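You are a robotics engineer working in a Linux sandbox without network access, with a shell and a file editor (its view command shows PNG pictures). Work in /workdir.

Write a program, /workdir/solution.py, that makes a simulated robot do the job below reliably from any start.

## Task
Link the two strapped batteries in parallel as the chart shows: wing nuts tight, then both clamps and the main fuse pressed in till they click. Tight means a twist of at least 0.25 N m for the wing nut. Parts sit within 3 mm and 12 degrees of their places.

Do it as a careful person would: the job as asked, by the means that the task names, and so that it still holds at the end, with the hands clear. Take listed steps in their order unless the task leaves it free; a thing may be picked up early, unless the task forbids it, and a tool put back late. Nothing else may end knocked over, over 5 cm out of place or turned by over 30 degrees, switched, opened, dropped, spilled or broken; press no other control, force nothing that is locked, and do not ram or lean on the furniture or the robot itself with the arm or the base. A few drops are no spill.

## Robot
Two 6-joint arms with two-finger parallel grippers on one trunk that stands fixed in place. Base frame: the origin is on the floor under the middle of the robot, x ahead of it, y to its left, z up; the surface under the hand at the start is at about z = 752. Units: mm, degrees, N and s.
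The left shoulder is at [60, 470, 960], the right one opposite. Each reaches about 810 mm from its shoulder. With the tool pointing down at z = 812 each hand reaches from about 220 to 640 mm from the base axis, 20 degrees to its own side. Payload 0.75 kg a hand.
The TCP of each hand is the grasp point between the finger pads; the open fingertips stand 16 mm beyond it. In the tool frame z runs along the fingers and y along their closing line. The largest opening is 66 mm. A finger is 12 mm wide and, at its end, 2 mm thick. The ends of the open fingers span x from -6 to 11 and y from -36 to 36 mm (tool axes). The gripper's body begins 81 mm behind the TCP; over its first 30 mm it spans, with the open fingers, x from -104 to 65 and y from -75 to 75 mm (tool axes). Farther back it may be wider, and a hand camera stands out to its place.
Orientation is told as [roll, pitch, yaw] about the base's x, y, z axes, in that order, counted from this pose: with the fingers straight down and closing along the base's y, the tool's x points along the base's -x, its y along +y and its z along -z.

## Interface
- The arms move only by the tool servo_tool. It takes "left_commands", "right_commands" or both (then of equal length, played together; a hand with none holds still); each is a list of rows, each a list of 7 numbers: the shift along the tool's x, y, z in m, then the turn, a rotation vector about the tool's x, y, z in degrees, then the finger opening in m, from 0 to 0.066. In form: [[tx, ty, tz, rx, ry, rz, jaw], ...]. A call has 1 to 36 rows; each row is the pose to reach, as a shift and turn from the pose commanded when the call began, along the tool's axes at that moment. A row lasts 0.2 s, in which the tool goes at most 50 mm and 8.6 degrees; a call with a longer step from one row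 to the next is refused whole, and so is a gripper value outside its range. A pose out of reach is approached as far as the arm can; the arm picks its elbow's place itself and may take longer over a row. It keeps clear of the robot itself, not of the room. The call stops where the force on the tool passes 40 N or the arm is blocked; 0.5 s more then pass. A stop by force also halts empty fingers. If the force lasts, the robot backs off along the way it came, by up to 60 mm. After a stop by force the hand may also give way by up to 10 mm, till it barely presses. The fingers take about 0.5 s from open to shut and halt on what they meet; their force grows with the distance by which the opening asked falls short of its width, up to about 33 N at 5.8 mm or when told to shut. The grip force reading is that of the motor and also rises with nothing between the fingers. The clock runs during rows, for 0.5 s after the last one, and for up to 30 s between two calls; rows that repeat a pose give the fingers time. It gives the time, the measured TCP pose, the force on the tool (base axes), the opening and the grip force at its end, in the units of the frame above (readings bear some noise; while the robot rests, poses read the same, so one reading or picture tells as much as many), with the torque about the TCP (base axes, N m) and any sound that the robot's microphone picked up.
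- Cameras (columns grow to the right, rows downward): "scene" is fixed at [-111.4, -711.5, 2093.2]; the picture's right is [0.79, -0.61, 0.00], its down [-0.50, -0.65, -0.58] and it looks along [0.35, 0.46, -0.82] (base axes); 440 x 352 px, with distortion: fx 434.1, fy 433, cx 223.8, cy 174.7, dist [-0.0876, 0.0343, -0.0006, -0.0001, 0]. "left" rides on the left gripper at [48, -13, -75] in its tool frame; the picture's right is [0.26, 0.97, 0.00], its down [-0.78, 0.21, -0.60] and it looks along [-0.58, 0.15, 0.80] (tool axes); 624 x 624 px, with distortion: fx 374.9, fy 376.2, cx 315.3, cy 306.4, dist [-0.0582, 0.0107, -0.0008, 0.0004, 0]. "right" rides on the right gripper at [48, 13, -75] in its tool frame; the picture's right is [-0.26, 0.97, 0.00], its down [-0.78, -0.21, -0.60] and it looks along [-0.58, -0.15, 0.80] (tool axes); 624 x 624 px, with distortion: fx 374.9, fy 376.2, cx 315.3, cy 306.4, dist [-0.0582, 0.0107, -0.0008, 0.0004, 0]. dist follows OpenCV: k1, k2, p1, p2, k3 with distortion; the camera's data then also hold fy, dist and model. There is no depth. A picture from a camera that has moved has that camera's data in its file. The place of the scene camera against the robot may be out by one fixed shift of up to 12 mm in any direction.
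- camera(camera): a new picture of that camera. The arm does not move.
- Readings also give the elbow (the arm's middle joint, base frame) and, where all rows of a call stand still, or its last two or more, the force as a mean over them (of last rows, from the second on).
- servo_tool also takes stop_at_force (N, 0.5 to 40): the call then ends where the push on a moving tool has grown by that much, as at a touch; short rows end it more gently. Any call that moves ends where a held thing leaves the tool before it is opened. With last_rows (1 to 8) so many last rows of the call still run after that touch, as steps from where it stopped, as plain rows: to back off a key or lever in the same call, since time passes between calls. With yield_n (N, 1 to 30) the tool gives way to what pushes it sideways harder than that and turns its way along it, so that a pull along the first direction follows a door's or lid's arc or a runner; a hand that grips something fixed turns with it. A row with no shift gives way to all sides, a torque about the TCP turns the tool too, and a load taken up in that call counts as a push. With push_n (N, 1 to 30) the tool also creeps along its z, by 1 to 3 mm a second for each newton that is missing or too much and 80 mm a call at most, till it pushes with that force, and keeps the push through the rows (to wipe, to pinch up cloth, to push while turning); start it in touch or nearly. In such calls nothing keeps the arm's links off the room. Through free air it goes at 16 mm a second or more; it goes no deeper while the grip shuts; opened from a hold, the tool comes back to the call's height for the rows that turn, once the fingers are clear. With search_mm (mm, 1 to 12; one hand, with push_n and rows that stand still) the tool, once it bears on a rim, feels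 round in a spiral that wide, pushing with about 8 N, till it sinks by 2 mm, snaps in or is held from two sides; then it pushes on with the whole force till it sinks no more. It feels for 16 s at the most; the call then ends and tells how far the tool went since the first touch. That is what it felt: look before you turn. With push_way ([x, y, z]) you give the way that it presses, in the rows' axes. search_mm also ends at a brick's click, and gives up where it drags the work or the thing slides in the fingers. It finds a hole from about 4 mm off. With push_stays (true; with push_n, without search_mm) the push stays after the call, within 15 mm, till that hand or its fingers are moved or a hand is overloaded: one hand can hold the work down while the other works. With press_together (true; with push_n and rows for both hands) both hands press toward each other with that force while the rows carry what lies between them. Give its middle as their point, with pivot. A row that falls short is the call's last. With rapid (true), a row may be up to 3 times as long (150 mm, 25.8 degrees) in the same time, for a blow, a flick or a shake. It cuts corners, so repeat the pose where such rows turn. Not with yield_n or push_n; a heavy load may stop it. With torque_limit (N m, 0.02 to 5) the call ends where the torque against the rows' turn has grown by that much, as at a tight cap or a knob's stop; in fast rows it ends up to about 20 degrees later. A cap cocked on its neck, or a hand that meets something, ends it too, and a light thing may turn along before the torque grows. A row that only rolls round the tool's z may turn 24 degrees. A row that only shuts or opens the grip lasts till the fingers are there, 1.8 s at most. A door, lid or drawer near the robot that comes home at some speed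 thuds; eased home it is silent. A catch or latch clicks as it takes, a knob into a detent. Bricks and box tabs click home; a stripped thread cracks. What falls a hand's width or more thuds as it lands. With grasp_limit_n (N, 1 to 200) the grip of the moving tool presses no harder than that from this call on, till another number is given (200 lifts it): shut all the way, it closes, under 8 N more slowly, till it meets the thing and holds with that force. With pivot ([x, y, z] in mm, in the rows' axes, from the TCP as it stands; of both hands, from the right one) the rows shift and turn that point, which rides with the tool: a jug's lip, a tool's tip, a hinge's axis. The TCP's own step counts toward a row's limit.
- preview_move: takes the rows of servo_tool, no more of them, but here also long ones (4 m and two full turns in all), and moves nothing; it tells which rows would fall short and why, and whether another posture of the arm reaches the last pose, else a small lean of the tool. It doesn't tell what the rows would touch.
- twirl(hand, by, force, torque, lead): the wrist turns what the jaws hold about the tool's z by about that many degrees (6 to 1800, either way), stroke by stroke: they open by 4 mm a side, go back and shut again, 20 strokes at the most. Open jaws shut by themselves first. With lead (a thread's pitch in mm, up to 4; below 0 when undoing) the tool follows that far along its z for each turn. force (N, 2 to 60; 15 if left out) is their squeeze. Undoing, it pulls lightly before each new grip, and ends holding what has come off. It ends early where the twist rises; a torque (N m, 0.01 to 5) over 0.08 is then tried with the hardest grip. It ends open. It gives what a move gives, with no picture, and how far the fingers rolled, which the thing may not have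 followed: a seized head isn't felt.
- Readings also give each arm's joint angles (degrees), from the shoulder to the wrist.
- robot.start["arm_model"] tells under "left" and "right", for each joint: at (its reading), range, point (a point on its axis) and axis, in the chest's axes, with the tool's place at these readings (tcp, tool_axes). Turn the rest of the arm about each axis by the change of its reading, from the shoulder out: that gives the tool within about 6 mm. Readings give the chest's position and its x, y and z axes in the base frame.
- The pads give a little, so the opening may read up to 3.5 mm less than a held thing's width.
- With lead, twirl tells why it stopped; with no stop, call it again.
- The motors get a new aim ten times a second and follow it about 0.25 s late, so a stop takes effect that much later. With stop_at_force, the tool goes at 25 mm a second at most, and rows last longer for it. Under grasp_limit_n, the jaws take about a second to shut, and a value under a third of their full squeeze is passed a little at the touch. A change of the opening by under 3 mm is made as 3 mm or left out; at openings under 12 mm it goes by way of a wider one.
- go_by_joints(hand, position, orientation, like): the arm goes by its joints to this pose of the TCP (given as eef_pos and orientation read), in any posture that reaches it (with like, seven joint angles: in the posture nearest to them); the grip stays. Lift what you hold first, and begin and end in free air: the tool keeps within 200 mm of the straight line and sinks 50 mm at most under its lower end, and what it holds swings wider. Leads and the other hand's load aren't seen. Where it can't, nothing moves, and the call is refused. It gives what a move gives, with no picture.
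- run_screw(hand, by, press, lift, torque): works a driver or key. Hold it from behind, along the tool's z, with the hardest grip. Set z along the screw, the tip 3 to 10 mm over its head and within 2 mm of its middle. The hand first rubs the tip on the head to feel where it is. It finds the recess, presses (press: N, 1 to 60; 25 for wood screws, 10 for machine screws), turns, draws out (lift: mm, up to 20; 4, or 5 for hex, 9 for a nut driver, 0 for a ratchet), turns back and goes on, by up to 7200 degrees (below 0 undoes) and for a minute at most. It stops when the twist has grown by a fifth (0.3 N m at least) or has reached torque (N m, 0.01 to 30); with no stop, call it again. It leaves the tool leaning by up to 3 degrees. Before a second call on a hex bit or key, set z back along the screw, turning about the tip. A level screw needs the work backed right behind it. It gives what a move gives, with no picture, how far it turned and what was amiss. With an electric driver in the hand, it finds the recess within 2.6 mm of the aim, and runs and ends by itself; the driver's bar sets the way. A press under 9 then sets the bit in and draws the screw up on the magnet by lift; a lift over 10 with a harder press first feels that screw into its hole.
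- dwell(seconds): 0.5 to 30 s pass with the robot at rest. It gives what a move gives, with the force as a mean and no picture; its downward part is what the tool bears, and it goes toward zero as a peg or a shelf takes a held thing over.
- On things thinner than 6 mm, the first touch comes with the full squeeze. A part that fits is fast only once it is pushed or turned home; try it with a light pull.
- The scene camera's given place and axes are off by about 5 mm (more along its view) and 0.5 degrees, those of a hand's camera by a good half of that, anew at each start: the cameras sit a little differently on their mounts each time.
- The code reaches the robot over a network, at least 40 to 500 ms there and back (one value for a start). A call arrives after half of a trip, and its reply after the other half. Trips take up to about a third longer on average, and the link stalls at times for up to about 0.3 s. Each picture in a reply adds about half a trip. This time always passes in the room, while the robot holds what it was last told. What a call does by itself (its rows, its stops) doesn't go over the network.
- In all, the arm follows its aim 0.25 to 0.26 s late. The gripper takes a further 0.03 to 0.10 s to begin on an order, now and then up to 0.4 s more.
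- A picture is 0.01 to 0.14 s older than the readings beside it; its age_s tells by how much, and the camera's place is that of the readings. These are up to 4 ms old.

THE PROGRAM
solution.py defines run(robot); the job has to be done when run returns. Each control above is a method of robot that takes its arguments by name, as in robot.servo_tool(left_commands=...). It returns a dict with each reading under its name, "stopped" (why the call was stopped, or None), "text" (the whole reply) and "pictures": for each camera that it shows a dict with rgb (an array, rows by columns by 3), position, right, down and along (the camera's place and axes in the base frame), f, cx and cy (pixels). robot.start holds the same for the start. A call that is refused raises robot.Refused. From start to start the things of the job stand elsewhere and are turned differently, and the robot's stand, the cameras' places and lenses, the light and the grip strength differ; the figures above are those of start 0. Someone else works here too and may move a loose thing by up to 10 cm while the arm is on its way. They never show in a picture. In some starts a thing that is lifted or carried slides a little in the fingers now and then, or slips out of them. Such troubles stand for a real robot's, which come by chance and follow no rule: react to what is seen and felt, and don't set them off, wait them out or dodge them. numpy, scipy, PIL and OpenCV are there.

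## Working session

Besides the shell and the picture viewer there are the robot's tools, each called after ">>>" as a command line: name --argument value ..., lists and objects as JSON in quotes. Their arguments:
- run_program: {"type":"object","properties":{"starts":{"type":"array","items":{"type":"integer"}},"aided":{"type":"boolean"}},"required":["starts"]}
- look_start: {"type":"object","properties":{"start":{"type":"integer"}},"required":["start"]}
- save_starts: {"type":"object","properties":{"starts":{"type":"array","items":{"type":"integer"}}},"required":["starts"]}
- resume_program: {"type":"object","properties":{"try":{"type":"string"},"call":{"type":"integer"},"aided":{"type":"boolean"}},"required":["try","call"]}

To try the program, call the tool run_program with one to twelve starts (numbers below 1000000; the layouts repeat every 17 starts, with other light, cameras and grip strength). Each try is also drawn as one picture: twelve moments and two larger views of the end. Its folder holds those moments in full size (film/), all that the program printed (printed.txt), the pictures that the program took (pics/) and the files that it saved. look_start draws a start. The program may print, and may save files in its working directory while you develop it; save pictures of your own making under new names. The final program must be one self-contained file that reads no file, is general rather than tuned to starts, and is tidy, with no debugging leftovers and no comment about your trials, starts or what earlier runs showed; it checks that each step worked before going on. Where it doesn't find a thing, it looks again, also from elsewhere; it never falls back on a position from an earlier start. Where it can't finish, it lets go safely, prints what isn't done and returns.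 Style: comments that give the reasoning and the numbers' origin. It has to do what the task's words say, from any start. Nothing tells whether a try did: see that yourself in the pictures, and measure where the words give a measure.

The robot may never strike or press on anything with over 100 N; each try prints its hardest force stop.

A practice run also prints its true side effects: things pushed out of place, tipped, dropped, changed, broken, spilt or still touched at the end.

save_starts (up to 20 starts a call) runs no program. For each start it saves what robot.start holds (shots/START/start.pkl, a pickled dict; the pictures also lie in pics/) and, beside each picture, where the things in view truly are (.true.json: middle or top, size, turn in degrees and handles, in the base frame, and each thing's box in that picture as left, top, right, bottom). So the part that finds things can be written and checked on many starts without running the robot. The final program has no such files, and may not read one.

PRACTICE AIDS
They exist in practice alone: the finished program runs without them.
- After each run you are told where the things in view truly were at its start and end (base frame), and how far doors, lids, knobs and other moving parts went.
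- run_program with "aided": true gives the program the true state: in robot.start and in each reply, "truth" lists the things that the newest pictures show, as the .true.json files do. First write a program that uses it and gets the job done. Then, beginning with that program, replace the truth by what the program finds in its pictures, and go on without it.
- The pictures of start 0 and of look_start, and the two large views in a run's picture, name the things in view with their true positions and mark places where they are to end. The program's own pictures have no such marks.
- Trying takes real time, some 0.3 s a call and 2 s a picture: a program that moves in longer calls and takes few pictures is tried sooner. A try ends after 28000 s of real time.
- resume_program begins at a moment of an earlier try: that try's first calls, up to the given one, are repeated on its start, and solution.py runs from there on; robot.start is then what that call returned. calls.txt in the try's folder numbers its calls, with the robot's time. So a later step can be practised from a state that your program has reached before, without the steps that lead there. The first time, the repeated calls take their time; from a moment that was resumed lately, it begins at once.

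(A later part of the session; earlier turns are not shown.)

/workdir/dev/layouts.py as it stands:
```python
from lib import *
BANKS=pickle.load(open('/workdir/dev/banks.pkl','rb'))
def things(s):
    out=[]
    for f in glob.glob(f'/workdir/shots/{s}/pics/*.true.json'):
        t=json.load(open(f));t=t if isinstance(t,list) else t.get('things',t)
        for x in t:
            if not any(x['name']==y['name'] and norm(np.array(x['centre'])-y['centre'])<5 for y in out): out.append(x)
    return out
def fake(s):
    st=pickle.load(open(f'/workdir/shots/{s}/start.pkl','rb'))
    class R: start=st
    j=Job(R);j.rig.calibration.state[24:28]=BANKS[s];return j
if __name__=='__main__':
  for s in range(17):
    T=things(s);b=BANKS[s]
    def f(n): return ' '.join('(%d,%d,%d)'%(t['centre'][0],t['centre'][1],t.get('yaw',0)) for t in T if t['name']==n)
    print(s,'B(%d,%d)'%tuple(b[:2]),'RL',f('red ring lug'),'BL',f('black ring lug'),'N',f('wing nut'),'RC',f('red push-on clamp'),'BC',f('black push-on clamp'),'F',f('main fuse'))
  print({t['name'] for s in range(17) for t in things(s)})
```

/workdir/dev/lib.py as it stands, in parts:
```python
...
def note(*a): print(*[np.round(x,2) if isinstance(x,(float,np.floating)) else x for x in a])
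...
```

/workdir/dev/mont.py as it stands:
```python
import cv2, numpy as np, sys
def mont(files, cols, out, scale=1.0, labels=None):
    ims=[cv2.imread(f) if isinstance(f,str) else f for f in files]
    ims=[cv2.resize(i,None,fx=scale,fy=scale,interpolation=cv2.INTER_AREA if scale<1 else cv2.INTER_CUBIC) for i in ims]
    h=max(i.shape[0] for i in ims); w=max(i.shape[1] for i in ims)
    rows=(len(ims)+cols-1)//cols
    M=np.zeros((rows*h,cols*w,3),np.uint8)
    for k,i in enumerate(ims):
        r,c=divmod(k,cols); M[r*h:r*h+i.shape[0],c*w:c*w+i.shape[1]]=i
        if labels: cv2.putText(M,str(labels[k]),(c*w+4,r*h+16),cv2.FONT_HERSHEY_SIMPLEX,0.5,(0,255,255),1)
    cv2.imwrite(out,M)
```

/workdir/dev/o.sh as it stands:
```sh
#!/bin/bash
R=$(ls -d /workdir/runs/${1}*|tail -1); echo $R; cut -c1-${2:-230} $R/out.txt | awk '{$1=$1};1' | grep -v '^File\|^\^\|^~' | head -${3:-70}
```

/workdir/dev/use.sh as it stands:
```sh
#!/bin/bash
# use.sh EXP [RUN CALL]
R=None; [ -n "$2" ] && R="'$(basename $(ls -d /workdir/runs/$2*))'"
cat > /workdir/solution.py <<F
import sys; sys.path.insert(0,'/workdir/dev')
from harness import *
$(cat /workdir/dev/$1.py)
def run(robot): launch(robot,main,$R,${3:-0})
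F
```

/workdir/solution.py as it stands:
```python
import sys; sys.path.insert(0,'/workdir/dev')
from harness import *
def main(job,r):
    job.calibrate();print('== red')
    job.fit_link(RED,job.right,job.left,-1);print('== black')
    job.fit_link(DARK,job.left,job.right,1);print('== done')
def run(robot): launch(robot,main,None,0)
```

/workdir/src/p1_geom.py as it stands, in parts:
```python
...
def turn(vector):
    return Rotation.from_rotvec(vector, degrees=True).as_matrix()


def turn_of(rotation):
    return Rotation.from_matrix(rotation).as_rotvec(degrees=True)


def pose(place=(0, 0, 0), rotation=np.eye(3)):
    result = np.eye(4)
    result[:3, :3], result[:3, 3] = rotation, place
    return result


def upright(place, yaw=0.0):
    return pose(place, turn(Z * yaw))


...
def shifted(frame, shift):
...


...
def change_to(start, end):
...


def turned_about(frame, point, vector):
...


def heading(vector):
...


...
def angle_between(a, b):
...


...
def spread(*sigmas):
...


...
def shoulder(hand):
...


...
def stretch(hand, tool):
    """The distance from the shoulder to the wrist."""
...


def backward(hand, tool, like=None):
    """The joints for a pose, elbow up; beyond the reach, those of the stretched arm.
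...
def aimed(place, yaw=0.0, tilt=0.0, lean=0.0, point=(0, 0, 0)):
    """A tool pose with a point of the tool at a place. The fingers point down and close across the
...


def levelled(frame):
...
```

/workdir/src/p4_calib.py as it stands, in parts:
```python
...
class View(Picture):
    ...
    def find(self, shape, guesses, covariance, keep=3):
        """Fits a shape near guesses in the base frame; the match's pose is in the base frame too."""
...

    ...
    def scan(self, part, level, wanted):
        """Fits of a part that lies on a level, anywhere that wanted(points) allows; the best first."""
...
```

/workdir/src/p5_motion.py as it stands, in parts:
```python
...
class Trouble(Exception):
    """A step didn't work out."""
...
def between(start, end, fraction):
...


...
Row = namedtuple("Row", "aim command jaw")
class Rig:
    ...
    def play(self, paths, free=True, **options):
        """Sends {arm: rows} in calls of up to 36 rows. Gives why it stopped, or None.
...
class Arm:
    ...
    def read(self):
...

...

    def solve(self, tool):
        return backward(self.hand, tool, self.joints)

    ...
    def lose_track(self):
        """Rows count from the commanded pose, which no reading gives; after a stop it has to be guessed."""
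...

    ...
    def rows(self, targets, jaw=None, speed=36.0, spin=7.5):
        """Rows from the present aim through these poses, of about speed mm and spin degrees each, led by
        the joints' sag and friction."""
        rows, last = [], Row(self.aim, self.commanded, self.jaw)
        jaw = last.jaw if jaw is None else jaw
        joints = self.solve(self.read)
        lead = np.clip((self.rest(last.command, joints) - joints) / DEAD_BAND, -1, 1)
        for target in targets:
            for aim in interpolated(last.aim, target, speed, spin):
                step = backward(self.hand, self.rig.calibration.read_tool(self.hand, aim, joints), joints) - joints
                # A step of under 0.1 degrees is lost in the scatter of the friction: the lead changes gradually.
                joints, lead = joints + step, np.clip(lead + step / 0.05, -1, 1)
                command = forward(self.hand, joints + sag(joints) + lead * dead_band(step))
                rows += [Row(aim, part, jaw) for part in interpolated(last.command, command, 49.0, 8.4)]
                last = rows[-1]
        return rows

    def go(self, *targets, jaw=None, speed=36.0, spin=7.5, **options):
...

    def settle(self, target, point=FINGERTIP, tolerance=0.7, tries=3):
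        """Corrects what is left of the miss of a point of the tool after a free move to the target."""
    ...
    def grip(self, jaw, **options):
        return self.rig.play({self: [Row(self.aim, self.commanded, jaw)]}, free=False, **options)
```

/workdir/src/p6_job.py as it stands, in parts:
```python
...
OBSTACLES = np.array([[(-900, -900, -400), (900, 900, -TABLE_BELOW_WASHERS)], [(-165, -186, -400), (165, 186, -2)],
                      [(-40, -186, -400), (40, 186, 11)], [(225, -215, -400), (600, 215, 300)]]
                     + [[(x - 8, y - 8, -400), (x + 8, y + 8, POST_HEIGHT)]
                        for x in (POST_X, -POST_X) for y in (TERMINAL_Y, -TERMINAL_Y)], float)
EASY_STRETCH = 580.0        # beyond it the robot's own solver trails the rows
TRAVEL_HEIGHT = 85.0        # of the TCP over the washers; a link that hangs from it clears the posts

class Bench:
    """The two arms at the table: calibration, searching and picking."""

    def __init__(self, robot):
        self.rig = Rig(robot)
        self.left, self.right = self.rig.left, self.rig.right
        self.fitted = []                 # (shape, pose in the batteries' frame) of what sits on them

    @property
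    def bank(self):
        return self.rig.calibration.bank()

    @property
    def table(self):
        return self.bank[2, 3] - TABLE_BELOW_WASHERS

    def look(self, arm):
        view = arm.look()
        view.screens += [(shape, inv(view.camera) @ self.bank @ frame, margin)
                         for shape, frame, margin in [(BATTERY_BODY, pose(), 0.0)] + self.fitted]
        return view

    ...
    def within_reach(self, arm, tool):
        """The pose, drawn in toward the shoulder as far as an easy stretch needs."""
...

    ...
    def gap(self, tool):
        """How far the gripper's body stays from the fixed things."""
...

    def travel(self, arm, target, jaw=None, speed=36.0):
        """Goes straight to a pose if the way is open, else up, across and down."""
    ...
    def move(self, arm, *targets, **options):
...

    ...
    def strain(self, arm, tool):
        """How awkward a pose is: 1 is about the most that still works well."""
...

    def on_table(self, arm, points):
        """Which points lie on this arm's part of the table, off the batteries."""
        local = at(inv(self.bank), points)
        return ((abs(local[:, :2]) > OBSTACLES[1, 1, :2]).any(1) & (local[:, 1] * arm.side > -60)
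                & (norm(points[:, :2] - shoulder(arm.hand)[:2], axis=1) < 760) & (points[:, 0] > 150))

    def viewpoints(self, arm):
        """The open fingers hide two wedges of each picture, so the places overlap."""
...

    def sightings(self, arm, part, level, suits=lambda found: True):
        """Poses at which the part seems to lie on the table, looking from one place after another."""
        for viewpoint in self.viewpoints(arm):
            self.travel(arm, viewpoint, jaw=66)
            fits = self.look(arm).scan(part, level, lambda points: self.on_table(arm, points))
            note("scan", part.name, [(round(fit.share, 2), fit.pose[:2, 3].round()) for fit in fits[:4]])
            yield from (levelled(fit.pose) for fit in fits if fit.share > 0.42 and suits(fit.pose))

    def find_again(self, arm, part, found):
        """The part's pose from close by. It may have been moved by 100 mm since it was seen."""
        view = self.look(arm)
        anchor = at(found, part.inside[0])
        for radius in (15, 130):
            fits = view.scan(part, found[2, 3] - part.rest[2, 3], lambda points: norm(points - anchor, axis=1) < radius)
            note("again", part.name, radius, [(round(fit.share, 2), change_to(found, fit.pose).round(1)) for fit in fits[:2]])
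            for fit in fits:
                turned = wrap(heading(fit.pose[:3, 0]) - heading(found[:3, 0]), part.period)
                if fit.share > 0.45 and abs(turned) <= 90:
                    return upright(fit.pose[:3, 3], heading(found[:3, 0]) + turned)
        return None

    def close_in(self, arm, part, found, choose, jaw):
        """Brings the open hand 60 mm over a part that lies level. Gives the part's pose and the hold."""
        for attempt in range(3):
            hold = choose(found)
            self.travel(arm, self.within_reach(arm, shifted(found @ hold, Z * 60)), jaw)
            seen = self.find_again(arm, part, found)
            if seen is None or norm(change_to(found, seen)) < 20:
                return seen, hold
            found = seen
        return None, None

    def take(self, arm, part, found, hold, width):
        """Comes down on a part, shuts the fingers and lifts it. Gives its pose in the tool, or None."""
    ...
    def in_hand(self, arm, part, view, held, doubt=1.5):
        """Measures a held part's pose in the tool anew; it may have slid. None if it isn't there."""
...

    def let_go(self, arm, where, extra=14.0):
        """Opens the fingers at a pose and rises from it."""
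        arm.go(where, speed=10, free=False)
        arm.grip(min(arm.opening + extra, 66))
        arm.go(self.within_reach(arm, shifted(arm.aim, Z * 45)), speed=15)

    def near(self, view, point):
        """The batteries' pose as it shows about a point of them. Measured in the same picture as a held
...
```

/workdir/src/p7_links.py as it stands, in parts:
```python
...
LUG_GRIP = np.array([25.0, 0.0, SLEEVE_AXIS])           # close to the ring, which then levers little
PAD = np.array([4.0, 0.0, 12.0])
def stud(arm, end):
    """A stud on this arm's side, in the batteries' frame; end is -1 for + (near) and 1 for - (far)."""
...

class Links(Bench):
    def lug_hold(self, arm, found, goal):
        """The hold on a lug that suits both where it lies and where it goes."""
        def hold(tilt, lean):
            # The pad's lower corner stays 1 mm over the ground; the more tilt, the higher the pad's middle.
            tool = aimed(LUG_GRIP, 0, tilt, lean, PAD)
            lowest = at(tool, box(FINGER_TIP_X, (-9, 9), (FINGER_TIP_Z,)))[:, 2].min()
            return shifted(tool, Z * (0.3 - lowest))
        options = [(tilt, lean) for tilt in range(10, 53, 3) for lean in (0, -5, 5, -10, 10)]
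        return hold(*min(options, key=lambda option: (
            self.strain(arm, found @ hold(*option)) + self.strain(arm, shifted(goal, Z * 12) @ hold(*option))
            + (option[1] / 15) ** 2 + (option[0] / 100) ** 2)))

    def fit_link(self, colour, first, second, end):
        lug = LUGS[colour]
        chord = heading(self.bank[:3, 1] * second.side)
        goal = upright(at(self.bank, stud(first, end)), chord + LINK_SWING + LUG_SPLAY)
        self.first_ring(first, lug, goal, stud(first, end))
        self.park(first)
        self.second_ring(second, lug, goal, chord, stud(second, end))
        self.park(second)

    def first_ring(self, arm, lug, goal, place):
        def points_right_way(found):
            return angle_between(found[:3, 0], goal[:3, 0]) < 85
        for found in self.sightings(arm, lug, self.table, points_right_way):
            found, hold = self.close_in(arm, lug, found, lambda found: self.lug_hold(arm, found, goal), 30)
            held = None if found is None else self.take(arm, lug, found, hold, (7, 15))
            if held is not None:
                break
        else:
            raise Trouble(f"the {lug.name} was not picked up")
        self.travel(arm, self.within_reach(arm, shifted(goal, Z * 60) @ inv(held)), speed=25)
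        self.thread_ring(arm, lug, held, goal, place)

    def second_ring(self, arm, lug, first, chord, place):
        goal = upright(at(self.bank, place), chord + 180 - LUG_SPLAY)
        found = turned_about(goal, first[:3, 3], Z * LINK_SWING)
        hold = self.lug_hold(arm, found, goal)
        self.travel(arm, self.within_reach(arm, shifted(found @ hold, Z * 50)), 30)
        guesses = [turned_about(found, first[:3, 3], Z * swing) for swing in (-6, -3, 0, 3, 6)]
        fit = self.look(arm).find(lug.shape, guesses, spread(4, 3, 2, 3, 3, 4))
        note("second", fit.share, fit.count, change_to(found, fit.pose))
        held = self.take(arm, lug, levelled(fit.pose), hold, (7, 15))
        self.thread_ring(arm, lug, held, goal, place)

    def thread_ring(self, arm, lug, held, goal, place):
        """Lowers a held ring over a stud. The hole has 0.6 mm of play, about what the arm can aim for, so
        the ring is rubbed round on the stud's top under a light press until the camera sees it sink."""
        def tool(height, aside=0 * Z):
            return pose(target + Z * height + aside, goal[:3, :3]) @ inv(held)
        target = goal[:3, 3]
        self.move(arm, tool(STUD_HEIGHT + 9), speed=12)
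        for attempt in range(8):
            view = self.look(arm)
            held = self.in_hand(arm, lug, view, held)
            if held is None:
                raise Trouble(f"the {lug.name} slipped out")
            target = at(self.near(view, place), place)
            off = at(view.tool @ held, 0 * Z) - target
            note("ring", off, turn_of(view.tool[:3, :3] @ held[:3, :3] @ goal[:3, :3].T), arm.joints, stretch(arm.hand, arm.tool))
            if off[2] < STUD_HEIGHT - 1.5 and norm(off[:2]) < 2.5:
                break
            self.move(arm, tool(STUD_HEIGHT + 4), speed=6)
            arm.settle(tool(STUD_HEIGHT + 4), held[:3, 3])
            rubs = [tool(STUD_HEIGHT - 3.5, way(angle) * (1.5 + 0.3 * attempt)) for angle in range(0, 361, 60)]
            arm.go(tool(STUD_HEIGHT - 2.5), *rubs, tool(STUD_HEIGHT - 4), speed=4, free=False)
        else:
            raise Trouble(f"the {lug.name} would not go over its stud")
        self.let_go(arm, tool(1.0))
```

```bash
cd /workdir
cat > src/p8_nuts.py <<'E'


# ------------------------------------------------------------------ the wing nuts
# A nut rests 11 mm over the washer on the stud's tip and seats 6.5 turns (8 mm) lower. From there its
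# twist grows by 0.024 N m a degree, so the 0.25 N m that are asked take 11 degrees.
# Angles of the wings and of the hand count clockwise, the way that tightens, from the shoulder's direction.

NUT_REST, NUT_SEAT = 11.0, 2.8
NUT_GRIP, NUT_PAD = Z * 19.5, np.array([3.5, 0.0, 10.0])        # the pads cover the wings' ends
NUT_JAW = 48.0
FORK_JAW, FORK_ENTRY, FORK_ROLL = 26.0, 150.0, 103.0            # half a turn and 26 degrees of play
STROKE_JAW, STROKE_TILT, STROKE_CORNER = 36.0, 45.0, np.array([-2.0, 0.0, FINGER_TIP_Z])
WRENCH_TILT = 55.0


def rolled(tool, angle):
    return tool @ upright(0 * Z, angle)


def bearing(arm, point):
    return heading(point - shoulder(arm.hand))


def wing_angle(arm, nut, least):
    return (bearing(arm, nut[:3, 3]) - heading(nut[:3, 0]) - least) % 180 + least


class Nuts(Links):
    def nut_hold(self, arm, found, place):
        """The hold on a nut's wing tips that suits both where it lies and the stud."""
        over = at(self.bank, place + Z * 17) + NUT_GRIP

        def cost(yaw, tilt):
            poses = [aimed(over, bearing(arm, over) + swing, tilt, 0, NUT_PAD) for swing in (15, -15)]
            poses.append(found @ aimed(NUT_GRIP, yaw, tilt, 0, NUT_PAD))
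            return sum(self.strain(arm, tool) for tool in poses) + (tilt / 100) ** 2
        best = min(((yaw, tilt) for yaw in (90, -90) for tilt in range(0, 58, 3)), key=lambda one: cost(*one))
        note("nut hold", best, cost(*best))
        return aimed(NUT_GRIP, *best, 0, NUT_PAD)

    def start_nut(self, arm, place):
        """Fetches a nut, feels it onto a stud and gives it the first turn under a light press."""
        held = self.fetch(arm, NUT, lambda found: self.nut_hold(arm, found, place), NUT_JAW, (33, 40))

        def tool(height):
            frame = upright(target + Z * height) @ inv(held)
            return turned_about(frame, target, Z * (bearing(arm, target) + 15 - heading(np.cross(frame[:3, 1], Z))))
        target = at(self.bank, place)
        self.travel(arm, self.within_reach(arm, tool(50)), speed=25)
        self.move(arm, tool(STUD_HEIGHT + 10), speed=12)
        for _ in range(3):
            view = self.look(arm)
            held = self.still_held(arm, NUT, view, held)
            target = at(self.near(view, place), place)
            self.move(arm, tool(STUD_HEIGHT + 4), speed=6)
            arm.settle(tool(STUD_HEIGHT + 4), held[:3, 3])
            arm.feel_in(8, 5)
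            held = self.still_held(arm, NUT, self.look(arm), held)
            off = at(arm.tool, held[:3, 3]) - target
            note("nut on tip", off, turn_of(arm.tool[:3, :3] @ held[:3, :3] @ upright(0 * Z, -heading((arm.tool @ held)[:3, 0]))[:3, :3]), "a", wing_angle(arm, arm.tool @ held, 0))
            if norm(off[:2]) < 2.5 and off[2] < STUD_HEIGHT - 0.3:
                break
            self.move(arm, shifted(arm.aim, Z * 10), speed=8)
        else:
            raise Trouble("a wing nut would not go onto its stud")
        pressed, centre = shifted(arm.tool, -Z * 3), at(arm.tool, held[:3, 3])
        arm.go(*[turned_about(pressed, centre, -Z * angle) for angle in range(0, 31, 5)], free=False)
        nut = levelled(arm.tool @ held)
        arm.grip(NUT_JAW)
        self.move(arm, self.within_reach(arm, shifted(arm.tool, Z * 20)), speed=10)
        return nut

    def see_nut(self, arm, nut, doubt=1.0):
        """The pose of a nut on a stud, turned any way and near where it last was."""
        view = self.look(arm)
        guesses = [upright(nut[:3, 3], yaw) for yaw in range(0, 180, 15)]
        fit = view.find(NUT.shape, guesses, spread(doubt, doubt, doubt, 1, 1, 5), 1)
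        note("nut", round(fit.share, 2), int(fit.count), fit.pose[:3, 3] - nut[:3, 3], "h", at(inv(self.bank), fit.pose[:3, 3])[2], "a", wing_angle(arm, fit.pose, 0), "true", truth_a(arm, fit.pose))
        if fit.share < 0.4:
            raise Trouble("a wing nut is no longer on its stud")
        return levelled(fit.pose)

    # -------------------------------------------------------------- near studs

    def fork_down(self, arm, nut):
        """Runs a nut down and tightens it with the wrist's roll: the half-open fingers stand between the
        wings like a fork, and open to roll back. Their tips keep 5 mm over the lug's barrel."""
        def fork(height):
            tip = np.r_[nut[:2, 3], self.bank[2, 3] + height]
            options = (aimed(tip, bearing(arm, tip), tilt, 0, Z * FINGER_TIP_Z) for tilt in range(0, 31, 2))
            return next(tool for tool in options if stretch(arm.hand, tool) < EASY_STRETCH - 5)
        self.move(arm, fork(48), jaw=NUT_JAW, speed=20)
        nut = self.see_nut(arm, nut, 2.0)
        self.move(arm, fork(48), fork(18), speed=8)
        arm.settle(fork(18), Z * FINGER_TIP_Z)
        note("fork", change_to(fork(18), arm.tool))
        base = arm.last
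        start = wing_angle(arm, nut, FORK_ENTRY - FORK_ROLL) - FORK_ENTRY
        arm.roll(base, 0, start, NUT_JAW)
        for stroke in range(18):
            arm.grip(FORK_JAW)
            if arm.roll(base, start, FORK_ROLL, FORK_JAW, torque_limit=0.35):
                note("stopped", stroke, arm.joints, arm.torque, arm.opening)
                break
            note("stroke", stroke, arm.torque, arm.force, arm.opening, at(arm.tool, Z * 16) - nut[:3, 3])
            arm.grip(NUT_JAW)
            start = -FORK_ROLL
            arm.roll(base, FORK_ROLL, start, NUT_JAW)
        arm.roll(arm.last, 0, -35, FORK_JAW)
        note("back", arm.joints, arm.torque)
        stopped = arm.roll(arm.last, 0, 75, FORK_JAW, 5, torque_limit=0.5)
        note("tight", stopped, arm.joints, arm.torque, arm.force, arm.opening)
        arm.roll(arm.last, 0, -15, FORK_JAW)
        arm.grip(NUT_JAW)
        self.move(arm, shifted(arm.aim, Z * 30), speed=10)
        return self.see_nut(arm, shifted(nut, -Z * 8), 2.0)

    # -------------------------------------------------------------- far studs
    # They are only reached with the hand tilted far out, where it can't roll round the stud. There the
    # left finger pokes a wing outward and the right one sweeps the next across, a quarter turn each.

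    def stroke_pose(self, arm, nut, finger, out, left, up):
        """The tool with the outer corner of one finger (1 left, -1 right) at a place beside the nut.
        Sideways it swings about the shoulder, so that only the first joint moves."""
        centre = nut[:3, 3]
        yaw, distance = bearing(arm, centre), norm((centre - shoulder(arm.hand))[:2])
        tool = aimed(centre + way(yaw) * out + Z * up, yaw, STROKE_TILT, 0, STROKE_CORNER)
        return turned_about(tool, shoulder(arm.hand), Z * np.degrees((left - finger * STROKE_JAW / 2) / (distance + out)))

    def stroke(self, arm, nut, last):
        """Plays the stroke that suits the wings' angle. Gives its name."""
        # In a quick sideways move the soft first joint trails by this much.
        lag = 17 * (norm((nut[:3, 3] - shoulder(arm.hand))[:2]) / 660) ** 2
        angle = wing_angle(arm, nut, 48)
        if angle < 143:
            name, entry = "poke", (1, -20, 11.5, 17)
            path = (1, -13, 11.5, 13), (1, -3, 11.5, 13), (1, 14, 9 - 0.55 * lag, 13)
        else:
            name, entry = "sweep", (-1, 12 if angle < 190 else -9, -24, 15)
            path = ((-1, entry[1], -11, 15), (-1, -13, lag - 1, 15), (-1, -13, lag + 8, 15), (-1, -12, lag + 8, 15),
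                    (-1, -4, 12 + 0.6 * lag, 15), (-1, -19, 12, 17), (1, -21, 11.5, 17), (1, -20, 11.5, 17))
        if last in (name, None) or angle > 190:
            entry = self.stroke_pose(arm, nut, *entry)
            above = self.within_reach(arm, shifted(entry, Z * 22))
            self.move(arm, self.within_reach(arm, shifted(arm.tool, Z * max(above[2, 3] - arm.tool[2, 3], 0))), speed=12)
            self.move(arm, above, entry, jaw=STROKE_JAW, speed=12)
        arm.go(*[self.stroke_pose(arm, nut, *point) for point in path], speed=9, free=name == "sweep")
        return name

    def wrench_pose(self, arm, nut, angle, limits):
        """The tool across the wings, turned by an angle: by a swing as far as the reach allows, then by
        a roll, which turns the line of the fingers by 0.8 of itself."""
        swing = np.clip(angle, *limits)
        yaw = bearing(arm, nut[:3, 3]) - swing
        tool = rolled(aimed(0 * Z, yaw, WRENCH_TILT), (angle - swing) / 0.8)
        return shifted(tool, at(nut, NUT_GRIP) + 5 * way(yaw) - at(tool, NUT_PAD))

    def wrench(self, arm, nut):
        """Shuts the fingers on the wings and swings the hand on. With the wings at 88 to 165 degrees to the
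        hand, friction on their ends or the squeeze on their faces gives 0.5 N m or more."""
        def fits(swing):
            tool = self.wrench_pose(arm, nut, swing, (-90, 90))
            return stretch(arm.hand, tool) < 590 and self.gap(tool) > 4
        limits = [sense * next((swing for swing in range(15, 50, 2) if not fits(sense * (swing + 2))), 50)
                  for sense in (-1, 1)]
        least, most = limits[0] - 16, limits[1] + 32
        angle = wing_angle(arm, nut, least + 82)
        start = np.clip(np.clip(angle - 120, limits[0], limits[1] - 20), angle - 160, angle - 92)
        start = np.clip(start, least, most)
        end = min(start + np.clip(angle - start - 75, 10, 30), most)
        note("wrench", limits, "a", angle, "from", start, "to", end)
        entry = self.wrench_pose(arm, nut, start, limits)
        above = self.within_reach(arm, shifted(entry, Z * 25))
        self.move(arm, self.within_reach(arm, shifted(arm.tool, Z * max(above[2, 3] - arm.tool[2, 3], 0))), speed=12)
        self.move(arm, above, jaw=NUT_JAW + 4, speed=20)
        self.move(arm, entry, speed=8)
        arm.settle(entry, NUT_PAD, 1.5, 2)
        arm.grip(0)
        note("shut", arm.opening, change_to(entry, arm.tool), arm.force, arm.torque)
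        arm.go(*[self.wrench_pose(arm, nut, step, limits) for step in np.linspace(start, end, 8)], spin=4, free=False)
        note("swung", arm.opening, change_to(arm.aim, arm.tool), arm.force, arm.torque)
        arm.grip(NUT_JAW + 4)
        self.move(arm, self.within_reach(arm, shifted(arm.aim, Z * 25)), speed=10)
        self.move(arm, self.stroke_pose(arm, nut, 1, -20, 18, 35), speed=20)

    def stroke_down(self, arm, nut):
        """Runs a nut down stroke by stroke, and wrenches it where a stroke falls short."""
        def turned():
            nonlocal nut
            before, nut = nut, between(nut, self.see_nut(arm, nut), 1.0)
            return (heading(before[:3, 0]) - heading(nut[:3, 0]) + 35) % 180 - 35
        self.move(arm, self.stroke_pose(arm, nut, 1, -20, 18, 35), speed=15)
        nut = self.see_nut(arm, nut, 2.0)
        last, total = None, 0
        for _ in range(45):
            last = self.stroke(arm, nut, last)
            gain = turned()
            total += gain
            note(last, gain, total)
            if gain < 8:
                last = None
                for _ in range(4):
                    self.wrench(arm, nut)
                    gain = turned()
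                    note("gain", gain)
                    if gain < 6:
                        return nut
        raise Trouble("a wing nut would not run down")

    def fit_nut(self, arm, end):
        nut = self.start_nut(arm, stud(arm, end))
        nut = self.stroke_down(arm, nut) if end > 0 else self.fork_down(arm, nut)
E
python3 - <<'E'
p='src/p5_motion.py';s=open(p).read()
s=s.replace('''    def solve(self, tool):''','''    @property
    def last(self):
        return Row(self.aim, self.commanded, self.jaw)

    def solve(self, tool):''')
s=s.replace("rows, last = [], Row(self.aim, self.commanded, self.jaw)","rows, last = [], self.last")
s=s.replace('''        return self.rig.play({self: [Row(self.aim, self.commanded, jaw)]}, free=False, **options)
''','''        return self.rig.play({self: [self.last._replace(jaw=jaw)]}, free=False, **options)

    def roll(self, base, start, end, jaw, step=23.5, **options):
        """Turns the last joint alone, between two angles that count from a row."""
        spins = [upright(0 * Z, angle) for angle in np.linspace(start, end, int(abs(end - start) / step) + 2)[1:]]
        rows = [Row(base.aim @ spin, base.command @ spin, jaw) for spin in spins]
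        return self.rig.play({self: rows}, free=False, **options)

    def feel_in(self, force, search):
        """Presses straight down and lets the robot feel round for the hole."""
        down = [float(v) for v in -self.commanded[2, :3]]
        self.rig.play({self: [self.last] * 3}, free=False, push_n=force, search_mm=search, push_way=down)
        self.lose_track()
''')
open(p,'w').write(s)
p='src/p6_job.py';s=open(p).read()
s=s.replace('''    def let_go(self''','''    def still_held(self, arm, part, view, held):
        held = self.in_hand(arm, part, view, held)
        if held is None:
            raise Trouble(f"the {part.name} slipped out")
        return held

    def fetch(self, arm, part, choose, jaw, width, suits=lambda found: True, level=0.0):
        """Finds a part and picks it up with the hold that choose(pose) gives. Gives its pose in the tool."""
        for found in self.sightings(arm, part, self.table + level, suits):
            found, hold = self.close_in(arm, part, found, choose, jaw)
            held = None if found is None else self.take(arm, part, found, hold, width)
            if held is not None:
                return held
        raise Trouble(f"the {part.name} was not picked up")

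    def let_go(self''')
s=s.replace("def sightings(self, arm, part, level, suits=lambda found: True):","def sightings(self, arm, part, level, suits):")
open(p,'w').write(s)
E
cat >> dev/lib.py <<'E'
def truth_a(arm,p):
    r=arm.rig.robot
    try:
        t=min(r.things('wing nut'),key=lambda t:norm(np.array(t['centre'])-p[:3,3]));return round((bearing(arm,p[:3,3])-t['yaw'])%180),t['centre'][2],t['tilt']
    except Exception: return None
E
cat > dev/t9.py <<'E'
from layouts import *
import lib
for s in range(17):
    j=fake(s);T=things(s)
    for arm in(j.right,j.left):
        out=[];lib.note=lambda *a:out.append('%s %.2f'%(a[1],a[2]))
        for t in T:
            if t['name']=='wing nut' and (t['centre'][1]-j.bank[1,3])*arm.side>0:
                for end in(1,-1): j.nut_hold(arm,upright(np.r_[t['centre'][:2],740],t['yaw']),stud(arm,end))
        print(s,arm.hand[0],' | '.join(out))
E
cd dev; python3 t9.py
```

```text
0 r (90, 39) 0.73 | (90, 12) 0.11 | (90, 39) 0.18 | (90, 0) 0.00
0 l (-90, 21) 0.04 | (90, 0) 0.00 | (-90, 21) 0.04 | (90, 0) 0.00
1 r (90, 42) 0.18 | (90, 27) 0.07 | (90, 42) 0.18 | (90, 0) 0.00
1 l (-90, 36) 0.13 | (-90, 24) 0.07 | (90, 36) 0.13 | (90, 0) 0.00
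2 r (-90, 24) 0.07 | (90, 0) 0.00 | (90, 24) 0.08 | (90, 15) 0.03
2 l (-90, 45) 0.22 | (-90, 24) 0.06 | (-90, 45) 0.22 | (-90, 24) 0.06
3 r (90, 27) 0.08 | (-90, 0) 0.00 | (90, 27) 0.08 | (90, 24) 0.07
3 l (-90, 54) 0.33 | (-90, 24) 0.07 | (-90, 48) 2.85 | (90, 0) 0.19
4 r (90, 57) 0.44 | (-90, 6) 0.01 | (90, 57) 0.38 | (90, 24) 0.07
4 l (-90, 39) 0.16 | (90, 0) 0.01 | (90, 39) 0.16 | (90, 0) 0.00
5 r (90, 36) 0.15 | (-90, 0) 0.00 | (90, 39) 0.18 | (90, 36) 0.18
5 l (-90, 27) 0.08 | (90, 3) 0.00 | (90, 21) 0.04 | (-90, 0) 0.00
6 r (90, 39) 0.17 | (-90, 0) 0.00 | (90, 39) 0.17 | (-90, 0) 0.00
6 l (90, 21) 0.04 | (-90, 3) 0.00 | (-90, 21) 0.04 | (90, 0) 0.00
7 r (90, 39) 0.26 | (90, 9) 0.02 | (90, 39) 0.36 | (90, 0) 0.00
7 l (-90, 27) 0.08 | (-90, 27) 0.08 | (90, 21) 0.04 | (90, 0) 0.00
8 r (90, 57) 0.85 | (90, 21) 0.05 | (90, 57) 0.61 | (90, 12) 0.01
8 l (-90, 24) 0.06 | (-90, 24) 0.06 | (-90, 21) 0.04 | (90, 0) 0.00
9 r (90, 36) 0.14 | (-90, 0) 0.00 | (90, 39) 0.16 | (90, 27) 0.09
9 l (-90, 24) 0.08 | (90, 0) 0.00 | (90, 21) 0.04 | (90, 0) 0.00
10 r (90, 54) 0.33 | (90, 33) 0.11 | (90, 45) 7.49 | (90, 21) 0.24
10 l (-90, 30) 0.10 | (-90, 30) 0.10 | (90, 21) 0.05 | (90, 0) 0.00
11 r (90, 27) 0.10 | (-90, 0) 0.00 | (90, 24) 0.07 | (90, 0) 0.00
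11 l (-90, 54) 0.54 | (90, 3) 0.00 | (-90, 54) 5.20 | (-90, 21) 2.94
12 r (90, 42) 0.18 | (90, 0) 0.00 | (90, 42) 0.18 | (90, 27) 0.07
12 l (-90, 36) 0.14 | (90, 0) 0.00 | (90, 36) 0.13 | (90, 0) 0.00
13 r (90, 42) 0.18 | (-90, 0) 0.00 | (90, 42) 0.18 | (90, 0) 0.00
13 l (-90, 36) 0.14 | (90, 0) 0.00 | (-90, 36) 0.14 | (90, 0) 0.00
14 r (90, 54) 0.30 | (90, 30) 0.09 | (90, 54) 0.30 | (90, 21) 0.05
14 l (-90, 24) 0.07 | (90, 0) 0.00
15 r (90, 57) 1.91 | (-90, 9) 0.01 | (90, 57) 1.91 | (90, 9) 0.01
15 l (-90, 42) 0.18 | (-90, 27) 0.09 | (-90, 42) 0.20 | (-90, 3) 0.00
16 r (90, 36) 0.21 | (-90, 0) 0.04 | (-90, 21) 0.05 | (90, 9) 0.01
16 l (-90, 27) 0.07 | (90, 0) 0.00 | (-90, 27) 0.07 | (90, 0) 0.00
```

```bash
cd /workdir; python3 - <<'E'
p='src/p6_job.py';s=open(p).read()
old=s[s.index('    def sightings('):s.index('    def find_again')]
new='''    def sightings(self, arm, part, level, choose):
        """Poses at which the part seems to lie on the table, looking from one place after another.
        Those that are easy to take come first, the awkward ones only in a second round."""
        for most in (2.5, 20):
            for viewpoint in self.viewpoints(arm):
                self.travel(arm, viewpoint, jaw=66)
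                fits = self.look(arm).scan(part, level, lambda points: self.on_table(arm, points))
                note("scan", part.name, [(round(fit.share, 2), fit.pose[:2, 3].round()) for fit in fits[:4]])
                rated = [(choose(levelled(fit.pose)).strain - 4 * fit.share, fit) for fit in fits if fit.share > 0.42]
                for rating, fit in sorted(rated, key=lambda one: one[0]):
                    if rating + 4 * fit.share < most:
                        yield levelled(fit.pose)

'''
s=s.replace(old,new)
s=s.replace('''            hold = choose(found)
            self.travel(arm, self.within_reach(arm, shifted(found @ hold''','''            hold = choose(found).tool
            self.travel(arm, self.within_reach(arm, shifted(found @ hold''')
s=s.replace("def fetch(self, arm, part, choose, jaw, width, suits=lambda found: True, level=0.0):","def fetch(self, arm, part, choose, jaw, width, level=0.0):")
s=s.replace("self.sightings(arm, part, self.table + level, suits)","self.sightings(arm, part, self.table + level, choose)")
s=s.replace('''TRAVEL_HEIGHT = 85.0 ''','''# A way to hold a part: the tool's pose in the part's frame, and how awkward it is for the arm.
Hold = namedtuple("Hold", "tool strain")


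def easiest(holds):
    return min(holds, key=lambda hold: hold.strain)


TRAVEL_HEIGHT = 85.0 ''')
s=s.replace('''    def on_table(self, arm, points):
        """Which points lie on this arm's part of the table, off the batteries."""
        local = at(inv(self.bank), points)
        return ((abs(local[:, :2]) > OBSTACLES[1, 1, :2]).any(1) & (local[:, 1] * arm.side > -60)
''','''    def on_table(self, arm, points):
        """Which points lie on this arm's part of the table, off the batteries and not behind them."""
        x, y, _ = at(inv(self.bank), points).T
        return (((y * arm.side > np.where(x > 200, 260, 186)) | (x < -165) & (y * arm.side > -60))
''')
open(p,'w').write(s)
p='src/p8_nuts.py';s=open(p).read()
old=s[s.index('        def cost(yaw, tilt):'):s.index('    def start_nut')]
new='''        def hold(yaw, tilt):
            tool = aimed(NUT_GRIP, yaw, tilt, 0, NUT_PAD)
            poses = [found @ tool] + [aimed(over, bearing(arm, over) + swing, tilt, 0, NUT_PAD) for swing in (15, -15)]
            return Hold(tool, sum(self.strain(arm, one) for one in poses) + (tilt / 100) ** 2)
        return easiest(hold(yaw, tilt) for yaw in (90, -90) for tilt in range(0, 58, 3))

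'''
s=s.replace(old,new);open(p,'w').write(s)
p='src/p7_links.py';s=open(p).read()
old=s[s.index('    def lug_hold'):s.index('    def fit_link')]
new='''    def ring_tip(self, arm, goal, hold):
        """How far to tip a ring over its stud, with the strain then. A tipped hand reaches farther, and
        the hole still passes the stud up to 20 degrees."""
        def strain(tip):
            return self.strain(arm, shifted(goal, Z * 14) @ pose(rotation=turn(-Y * tip)) @ hold) + (tip / 15) ** 2
        return min((strain(tip), tip) for tip in (0, 5, 10, 15))

    def lug_hold(self, arm, found, goal):
        """The hold on a lug that suits both where it lies and where it goes."""
        def hold(tilt, lean):
            # The pad's lower corner stays just over the ground; the more tilt, the higher the pad's middle.
            tool = aimed(LUG_GRIP, 0, tilt, lean, PAD)
            tool = shifted(tool, Z * (0.3 - at(tool, box(FINGER_TIP_X, (-9, 9), (FINGER_TIP_Z,)))[:, 2].min()))
            return Hold(tool, self.strain(arm, found @ tool) + self.ring_tip(arm, goal, tool)[0]
                        + (lean / 15) ** 2 + (tilt / 100) ** 2)
        if angle_between(found[:3, 0], goal[:3, 0]) > 85:       # the link's other end
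            return Hold(None, np.inf)
        return easiest(hold(tilt, lean) for tilt in range(3, 53, 4) for lean in (0, -5, 5, -10, 10))

'''
s=s.replace(old,new)
old=s[s.index('        def points_right_way'):s.index('        self.travel(arm, self.within_reach(arm, shifted(goal, Z * 60)')]
s=s.replace(old,'        held = self.fetch(arm, lug, lambda found: self.lug_hold(arm, found, goal), 30, (7, 15))\n')
s=s.replace("hold = self.lug_hold(arm, found, goal)\n        self.travel","hold = self.lug_hold(arm, found, goal).tool\n        self.travel")
s=s.replace('''            return pose(target + Z * height + aside, goal[:3, :3]) @ inv(held)
        target = goal[:3, 3]
''','''            return pose(target + Z * height + aside, goal[:3, :3] @ turn(-Y * tip)) @ inv(held)
        target, tip = goal[:3, 3], self.ring_tip(arm, goal, inv(held))[1]
''')
s=s.replace('''            held = self.in_hand(arm, lug, view, held)
            if held is None:
                raise Trouble(f"the {lug.name} slipped out")
''','''            held = self.still_held(arm, lug, view, held)
''')
s=s.replace("self.let_go(arm, tool(1.0))","self.let_go(arm, tool(1.0 + 0.45 * tip))")
open(p,'w').write(s)
E
cat > dev/e26.py <<'E'
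def main(job,r):
    job.fit_nut(job.right,-1);print('== near done')
    job.fit_nut(job.right,1);print('== far done')
E
dev/use.sh e26 040_start0 154
```

```text
(no output)
```

>>> resume_program --try "040_start0" --call 154 --aided true

```text
start 0: the program ran to its end; ended at 571 s after 247 calls; force stops 1, the hardest at 41 N; side effects: none; picture: runs/041_start0/film.png
truly, at the start (base frame, mm): red ring lug middle [266.0, -259.0, 746.0], turned -95.0 degrees; red ring lug middle [331.0, -409.0, 746.0], turned 141.0 degrees; black ring lug middle [315.0, 541.0, 746.0], turned -69.0 degrees; black ring lug middle [296.0, 379.0, 746.0], turned 55.0 degrees; wing nut middle [365.0, -215.0, 751.0], turned -33.0 degrees; wing nut middle [363.0, -319.0, 751.0], turned 14.0 degrees; red push-on clamp middle [630.0, -429.0, 752.0], turned 174.0 degrees; wing nut middle [411.0, 356.0, 751.0], turned -22.0 degrees; wing nut middle [363.0, 401.0, 751.0], turned 5.0 degrees; black push-on clamp middle [607.0, 566.0, 752.0], turned 5.0 degrees; main fuse middle [583.0, 501.0, 759.0], turned -3.0 degrees; red link middle [275.0, -344.0, 745.0]
truly, at the end (base frame, mm): red ring lug middle [275.0, 152.0, 929.0], turned -117.0 degrees; red ring lug middle [277.0, -12.0, 929.0], turned 117.0 degrees; black ring lug middle [564.0, 151.0, 929.0], turned -62.0 degrees; black ring lug middle [564.0, -12.0, 929.0], turned 62.0 degrees; wing nut middle [555.0, -30.0, 937.0], turned -78.0 degrees; wing nut middle [285.0, -30.0, 937.0], turned 122.0 degrees; red push-on clamp middle [630.0, -429.0, 752.0], turned 174.0 degrees; wing nut middle [411.0, 356.0, 751.0], turned -22.0 degrees; wing nut middle [363.0, 401.0, 751.0], turned 5.0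 degrees; black push-on clamp middle [607.0, 566.0, 752.0], turned 5.0 degrees; main fuse middle [583.0, 501.0, 759.0], turned -3.0 degrees; black link middle [589.0, 69.0, 926.0]; battery chart middle [789.0, 70.0, 1003.0], turned -90.0 degrees; red link middle [251.0, 70.0, 926.0]; red feed middle [491.0, -332.0, 745.0]; black feed middle [497.0, 467.0, 745.0]
```

```bash
cd /workdir; dev/o.sh 041 200 130
```

```text
/workdir/runs/041_start0
[157 t197] scan wing nut [(0.7, array([ 364., -316.])), (0.24, array([ 248., -135.])), (0.22, array([ 293., -134.])), (0.09, array([ 480., -241.]))]
[160 t203] again wing nut 15 [(0.78, array([ 1.2, -0.5, -0.1, 0.9, 0.8, 0.1]))]
[163 t205] take 0.0 0.0 [ 0. 0. 0. -0. 0. 0.]
[166 t210] scan wing nut [(0.84, array([ 365., -211.])), (0.82, array([ 305., -320.])), (0.15, array([ 419., -324.])), (0.02, array([ 512., -234.]))]
[169 t215] again wing nut 15 [(0.77, array([ 0.9, 0.8, 0.9, 0.2, -0.5, -0.3]))]
[172 t218] take 0.7 125.46 [-0.16 -0.5 -0.12 -0.19 -0.09 -0.19]
[175 t221] at grasp [ 0.84 1.02 0.29 -0.51 0.94 -0.02] [ 32.4 16.7 133.4 -4.9 32.5 115.5] [-1.6 -1.4 2.7]
[176 t222] opening 36.9
[179 t225] held 0.8 124 [-1.1 1.07 0.01 -0.34 -0.26 -0.05] 36.9
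[183 t234] held 0.82 126 [ 0.09 -0.02 0.14 -0.09 0.69 -0.32] 36.9
[183 t234] near 0.72 159 [ 1.22 -1.12 0.16]
[188 t237] < servo_tool the right tool went since the first touch: [-0.3, -0.6, -2.2]
[190 t256] held 0.78 122 [ 1.26 0.01 -1.12 -0.43 2.37 -0.31] 37.0
[190 t256] nut on tip [-0.51 0.13 10.42] [ 0.44 0.07 -0. ] a 75.45
[196 t263] nut 0.85 147 [ 0.3 -0.58 0.59] h 10.71 a 105.48 true (106, 944.0, 0)
[199 t266] fork [-0.6 0.32 0.19 -0.83 -0.65 -0.06]
[202 t270] stroke 0 [-0.09 0.04 0.08] [-0.5 -2.3 0.2] 26.2 [ 1.03 -0.86 8.09]
[206 t277] stroke 1 [ 0.03 -0.08 0.06] [-1.7 -3.9 -0.2] 25.6 [ 1.83 -0.82 8.69]
[210 t284] stroke 2 [-0.05 0.04 0.04] [-0.7 -3. 1.6] 26.2 [-1.21 0.01 8.38]
[214 t291] stroke 3 [-0.06 0.01 0.07] [1.2 0.3 1.9] 25.6 [ 2.3 -0.71 8.19]
[218 t298] stroke 4 [-0.08 0.07 0.09] [1.1 0.6 2.7] 26.0 [ 1.37 -0.69 8.69]
[222 t304] stroke 5 [0.01 0. 0.06] [ 0. -1.3 -0.4] 26.4 [ 1.86 -0.75 7.28]
[226 t311] stroke 6 [-0.08 0.11 0.07] [-1.8 -3.1 1.3] 26.2 [-0.92 -0.83 7.67]
[230 t318] stroke 7 [0.04 0. 0.09] [-0.1 -2.1 0.8] 26.2 [ 2.54 -0.97 8.29]
[234 t324] stroke 8 [-0.07 0.1 0.12] [ 2.7 -0.2 1.8] 26.8 [ 2.73 -0.73 7.99]
[238 t331] stroke 9 [0.03 0.02 0.09] [-0.9 -4.1 0.8] 26.0 [ 1.81 -1.31 7.89]
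[242 t338] stroke 10 [-0.07 0.05 0.06] [1.7 1.1 2.2] 26.2 [ 2.55 -1.16 7.19]
[246 t345] stroke 11 [0.03 0.02 0.07] [-1.4 -1.3 0.7] 26.8 [ 1.46 -1.41 7.48]
[250 t349] < servo_tool stopped in row 6 (right hand): the torque grew by the amount asked; the commanded pose is now the measured one
[250 t351] stopped 12 [ 62.9 29. 67.9 -0.8 83.2 -21.4] [-0.06 -0.02 -0.02] 25.6
[251 t352] back [ 62.9 29. 67.8 -0.8 83.4 -55.8] [ 0.05 0. -0.06]
[252 t352] < servo_tool stopped in row 13 (right hand): the torque grew by the amount asked; the commanded pose is now the measured one
[252 t355] tight stopped in row 13 (right hand): the torque grew by the amount asked; the commanded pose is now the measured one [62.9 29. 67.9 -0.7 83.2 -6.5] [-0.05 0.04 -0.03] [0.7 2.2 1.4] 25.6
[257 t359] nut 0.83 146 [0.5 0.12 0.84] h 3.55 a 121.3 true (121, 937.0, 0)
[257 t359] == near done
[260 t364] scan wing nut [(0.23, array([ 366., -211.])), (0.22, array([ 344., -135.])), (0.14, array([ 486., -240.])), (0.1, array([ 252., -135.]))]
[263 t368] scan wing nut [(0.86, array([ 365., -212.])), (0.11, array([ 494., -239.])), (0.09, array([ 422., -342.])), (0.07, array([ 517., -236.]))]
[266 t373] again wing nut 15 [(0.6, array([ 0.1, -1.4, 1.1, -0.5, 0.4, 0.2])), (0.03, array([ 1.9, 6.9, -1.9, 0.5, 1.4, 25.6]))]
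[269 t376] take 0.81 146.72 [ 0.19 -0.44 -0.24 -0.11 0.12 -0.12]
[273 t380] at grasp [ 0.84 0.75 0.68 -0.4 1.21 -0.01] [ 31.3 24.1 135.8 132.2 21.6 -156.5] [-0.7 -0.2 -1.9]
[274 t381] opening 36.9
[277 t383] held 0.84 129 [-0.4 0.13 0.22 -0.31 -0.11 0.26] 36.9
[281 t391] held 0.71 110 [-0.18 -0.02 0.16 0.25 -0.42 0.25] 36.9
[281 t391] near 0.57 31 [ 0.58 -0.84 -0.64]
[283 t392] < servo_tool the right tool went since the first touch: [-0.5, 0.1, -0.8]
[285 t410] held 0.75 115 [ 0.28 0.25 -0.54 -0.35 2.01 1.18] 36.9
[285 t410] nut on tip [ 0.54 0.96 10.25] [ 0.6 -0.14 -0. ] a 79.94
[291 t417] nut 0.78 140 [ 0.63 -0.29 -0.46] h 8.79 a 105.39 true (108, 944.0, 0)
[296 t422] nut 0.77 118 [-0.74 -0.16 0.23] h 9.02 a 153.72 true (154, 944.0, 0)
[296 t422] poke 48.3 48.3
[299 t428] nut 0.75 104 [ 0.18 -0.16 -0.12] h 8.9 a 62.84 true (63, 944.0, 0)
[299 t428] sweep 89.13 137.44
[302 t431] nut 0.74 110 [-0.34 0.21 -0.56] h 8.34 a 153.74 true (154, 944.0, 0)
[302 t431] poke 90.87 228.31
[305 t437] nut 0.72 102 [ 0.39 -0.12 -0.03] h 8.31 a 52.46 true (53, 943.0, 0)
[305 t437] sweep 78.75 307.06
[308 t440] nut 0.74 107 [-0.26 -0.12 -0.63] h 7.69 a 154.77 true (155, 943.0, 0)
[308 t440] poke 102.3 409.36
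[311 t446] nut 0.72 97 [ 0.22 -0.04 0.04] h 7.73 a 57.12 true (59, 943.0, 0)
[311 t446] sweep 82.36 491.73
[314 t449] nut 0.71 102 [-0.26 0.09 -0.46] h 7.28 a 155.59 true (156, 942.0, 0)
[314 t449] poke 98.45 590.18
[317 t455] nut 0.77 113 [-0.06 -0.13 -0.26] h 7.02 a 61.84 true (62, 942.0, 0)
[317 t455] sweep 86.26 676.43
[320 t458] nut 0.75 109 [-0.22 -0.02 -0.36] h 6.66 a 151.9 true (152, 942.0, 0)
[320 t458] poke 90.05 766.48
[323 t464] nut 0.71 97 [ 0.13 -0.19 0.02] h 6.67 a 60.68 true (61, 941.0, 0)
[323 t464] sweep 88.8 855.28
[326 t467] nut 0.75 126 [ 0.05 0.16 -0.82] h 5.86 a 125.09 true (127, 941.0, 0)
[326 t467] poke 64.41 919.68
[331 t473] nut 0.73 105 [0.01 0.06 0.08] h 5.93 a 154.49 true (155, 941.0, 0)
[331 t473] poke 29.39 949.07
[334 t479] nut 0.7 94 [ 0.54 0.22 -0.04] h 5.89 a 52.29 true (52, 941.0, 0)
[334 t479] sweep 77.82 1026.89
[337 t482] nut 0.76 111 [-0.64 -0.15 -0.66] h 5.23 a 153.44 true (154, 940.0, 0)
[337 t482] poke 101.12 1128.02
[340 t488] nut 0.68 89 [ 0.01 -0.5 0.37] h 5.6 a 53.39 true (54, 940.0, 0)
[340 t488] sweep 79.99 1208.0
[343 t491] nut 0.73 114 [ 0.02 0.36 -0.6 ] h 5.0 a 149.59 true (150, 940.0, 0)
[343 t491] poke 96.18 1304.18
[346 t497] nut 0.66 94 [-0.02 0.06 -0.41] h 4.59 a 57.77 true (58, 940.0, 0)
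[346 t497] sweep 88.17 1392.35
[349 t500] nut 0.7 101 [ 0.11 0.03 -0.38] h 4.21 a 155.04 true (155, 939.0, 0)
[349 t500] poke 97.28 1489.63
[352 t506] nut 0.72 103 [ 0.27 0.07 -0.25] h 3.95 a 53.79 true (53, 939.0, 0)
[352 t506] sweep 78.76 1568.39
[355 t509] nut 0.73 106 [-0.13 0.04 -0.57] h 3.39 a 156.12 true (157, 939.0, 0)
[355 t509] poke 102.32 1670.71
[358 t515] nut 0.68 94 [ 0.47 0.1 -0.11] h 3.28 a 56.78 true (56, 938.0, 0)
[358 t515] sweep 80.68 1751.39
[361 t518] nut 0.74 113 [-0.55 -0.19 -0.32] h 2.96 a 151.54 true (152, 938.0, 0)
[361 t518] poke 94.74 1846.13
[364 t524] nut 0.67 95 [ 0.24 0.14 -0.3 ] h 2.66 a 50.33 true (50, 938.0, 0)
[364 t524] sweep 78.79 1924.93
[367 t527] nut 0.67 96 [-0.37 -0.17 -0.28] h 2.37 a 157.21 true (158, 937.0, 0)
[367 t527] poke 106.87 2031.79
[370 t533] nut 0.7 100 [ 0.16 -0.2 -0.4 ] h 1.97 a 64.38 true (65, 937.0, 0)
[370 t533] sweep 87.2 2118.99
[371 t533] < servo_tool stopped in row 6 (right hand): the force on the tool passed its limit at 41 N (the readings are from after the stop); the commanded pose is now the measured one
[373 t536] nut 0.67 84 [ 0.28 0.62 -0.31] h 1.66 a 96.47 true (100, 937.0, 0)
[373 t536] poke 32.06 2151.05
[378 t542] nut 0.65 103 [ 0.01 -0.01 -0.12] h 1.54 a 97.54 true (100, 937.0, 0)
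[378 t542] poke 1.07 2152.12
[378 t542] wrench [-50, 50] a 97.54 from -22.46 to 7.54
[383 t548] shut 31.4 [-0.55 0.44 -1.04 0.95 -0.78 0.2 ] [-0.5 -0.3 3.7] [-0.07 0.04 0.38]
[384 t552] swung 34.4 [ 1.49 2.1 -0.67 0.47 -0.3 0.66] [ 2.9 -0.9 -2.1] [0.26 0.05 0.72]
[389 t556] nut 0.73 134 [ 0.98 0.27 -0.17] h 1.38 a 111.54 true (116, 937.0, 0)
[389 t556] gain 14.05
[389 t556] wrench [-50, 50] a 111.54 from -8.46 to 21.54
[395 t563] shut 30.6 [-1.42 0.53 -1.94 0.98 -1.65 0.32] [-2. -2.3 0.4] [-0.08 -0.01 0.42]
[396 t567] swung 35.9 [-0.06 0.66 -1.53 -0.13 -0.04 0.56] [ 2.1 -1.5 -0.4] [0.23 0.02 0.6 ]
[401 t571] nut 0.74 134 [-0.43 -0.02 0.11] h 1.49 a 116.88 true (120, 937.0, 0)
[401 t571] gain 5.31
[401 t571] == far done
[401 t571] real 679
```

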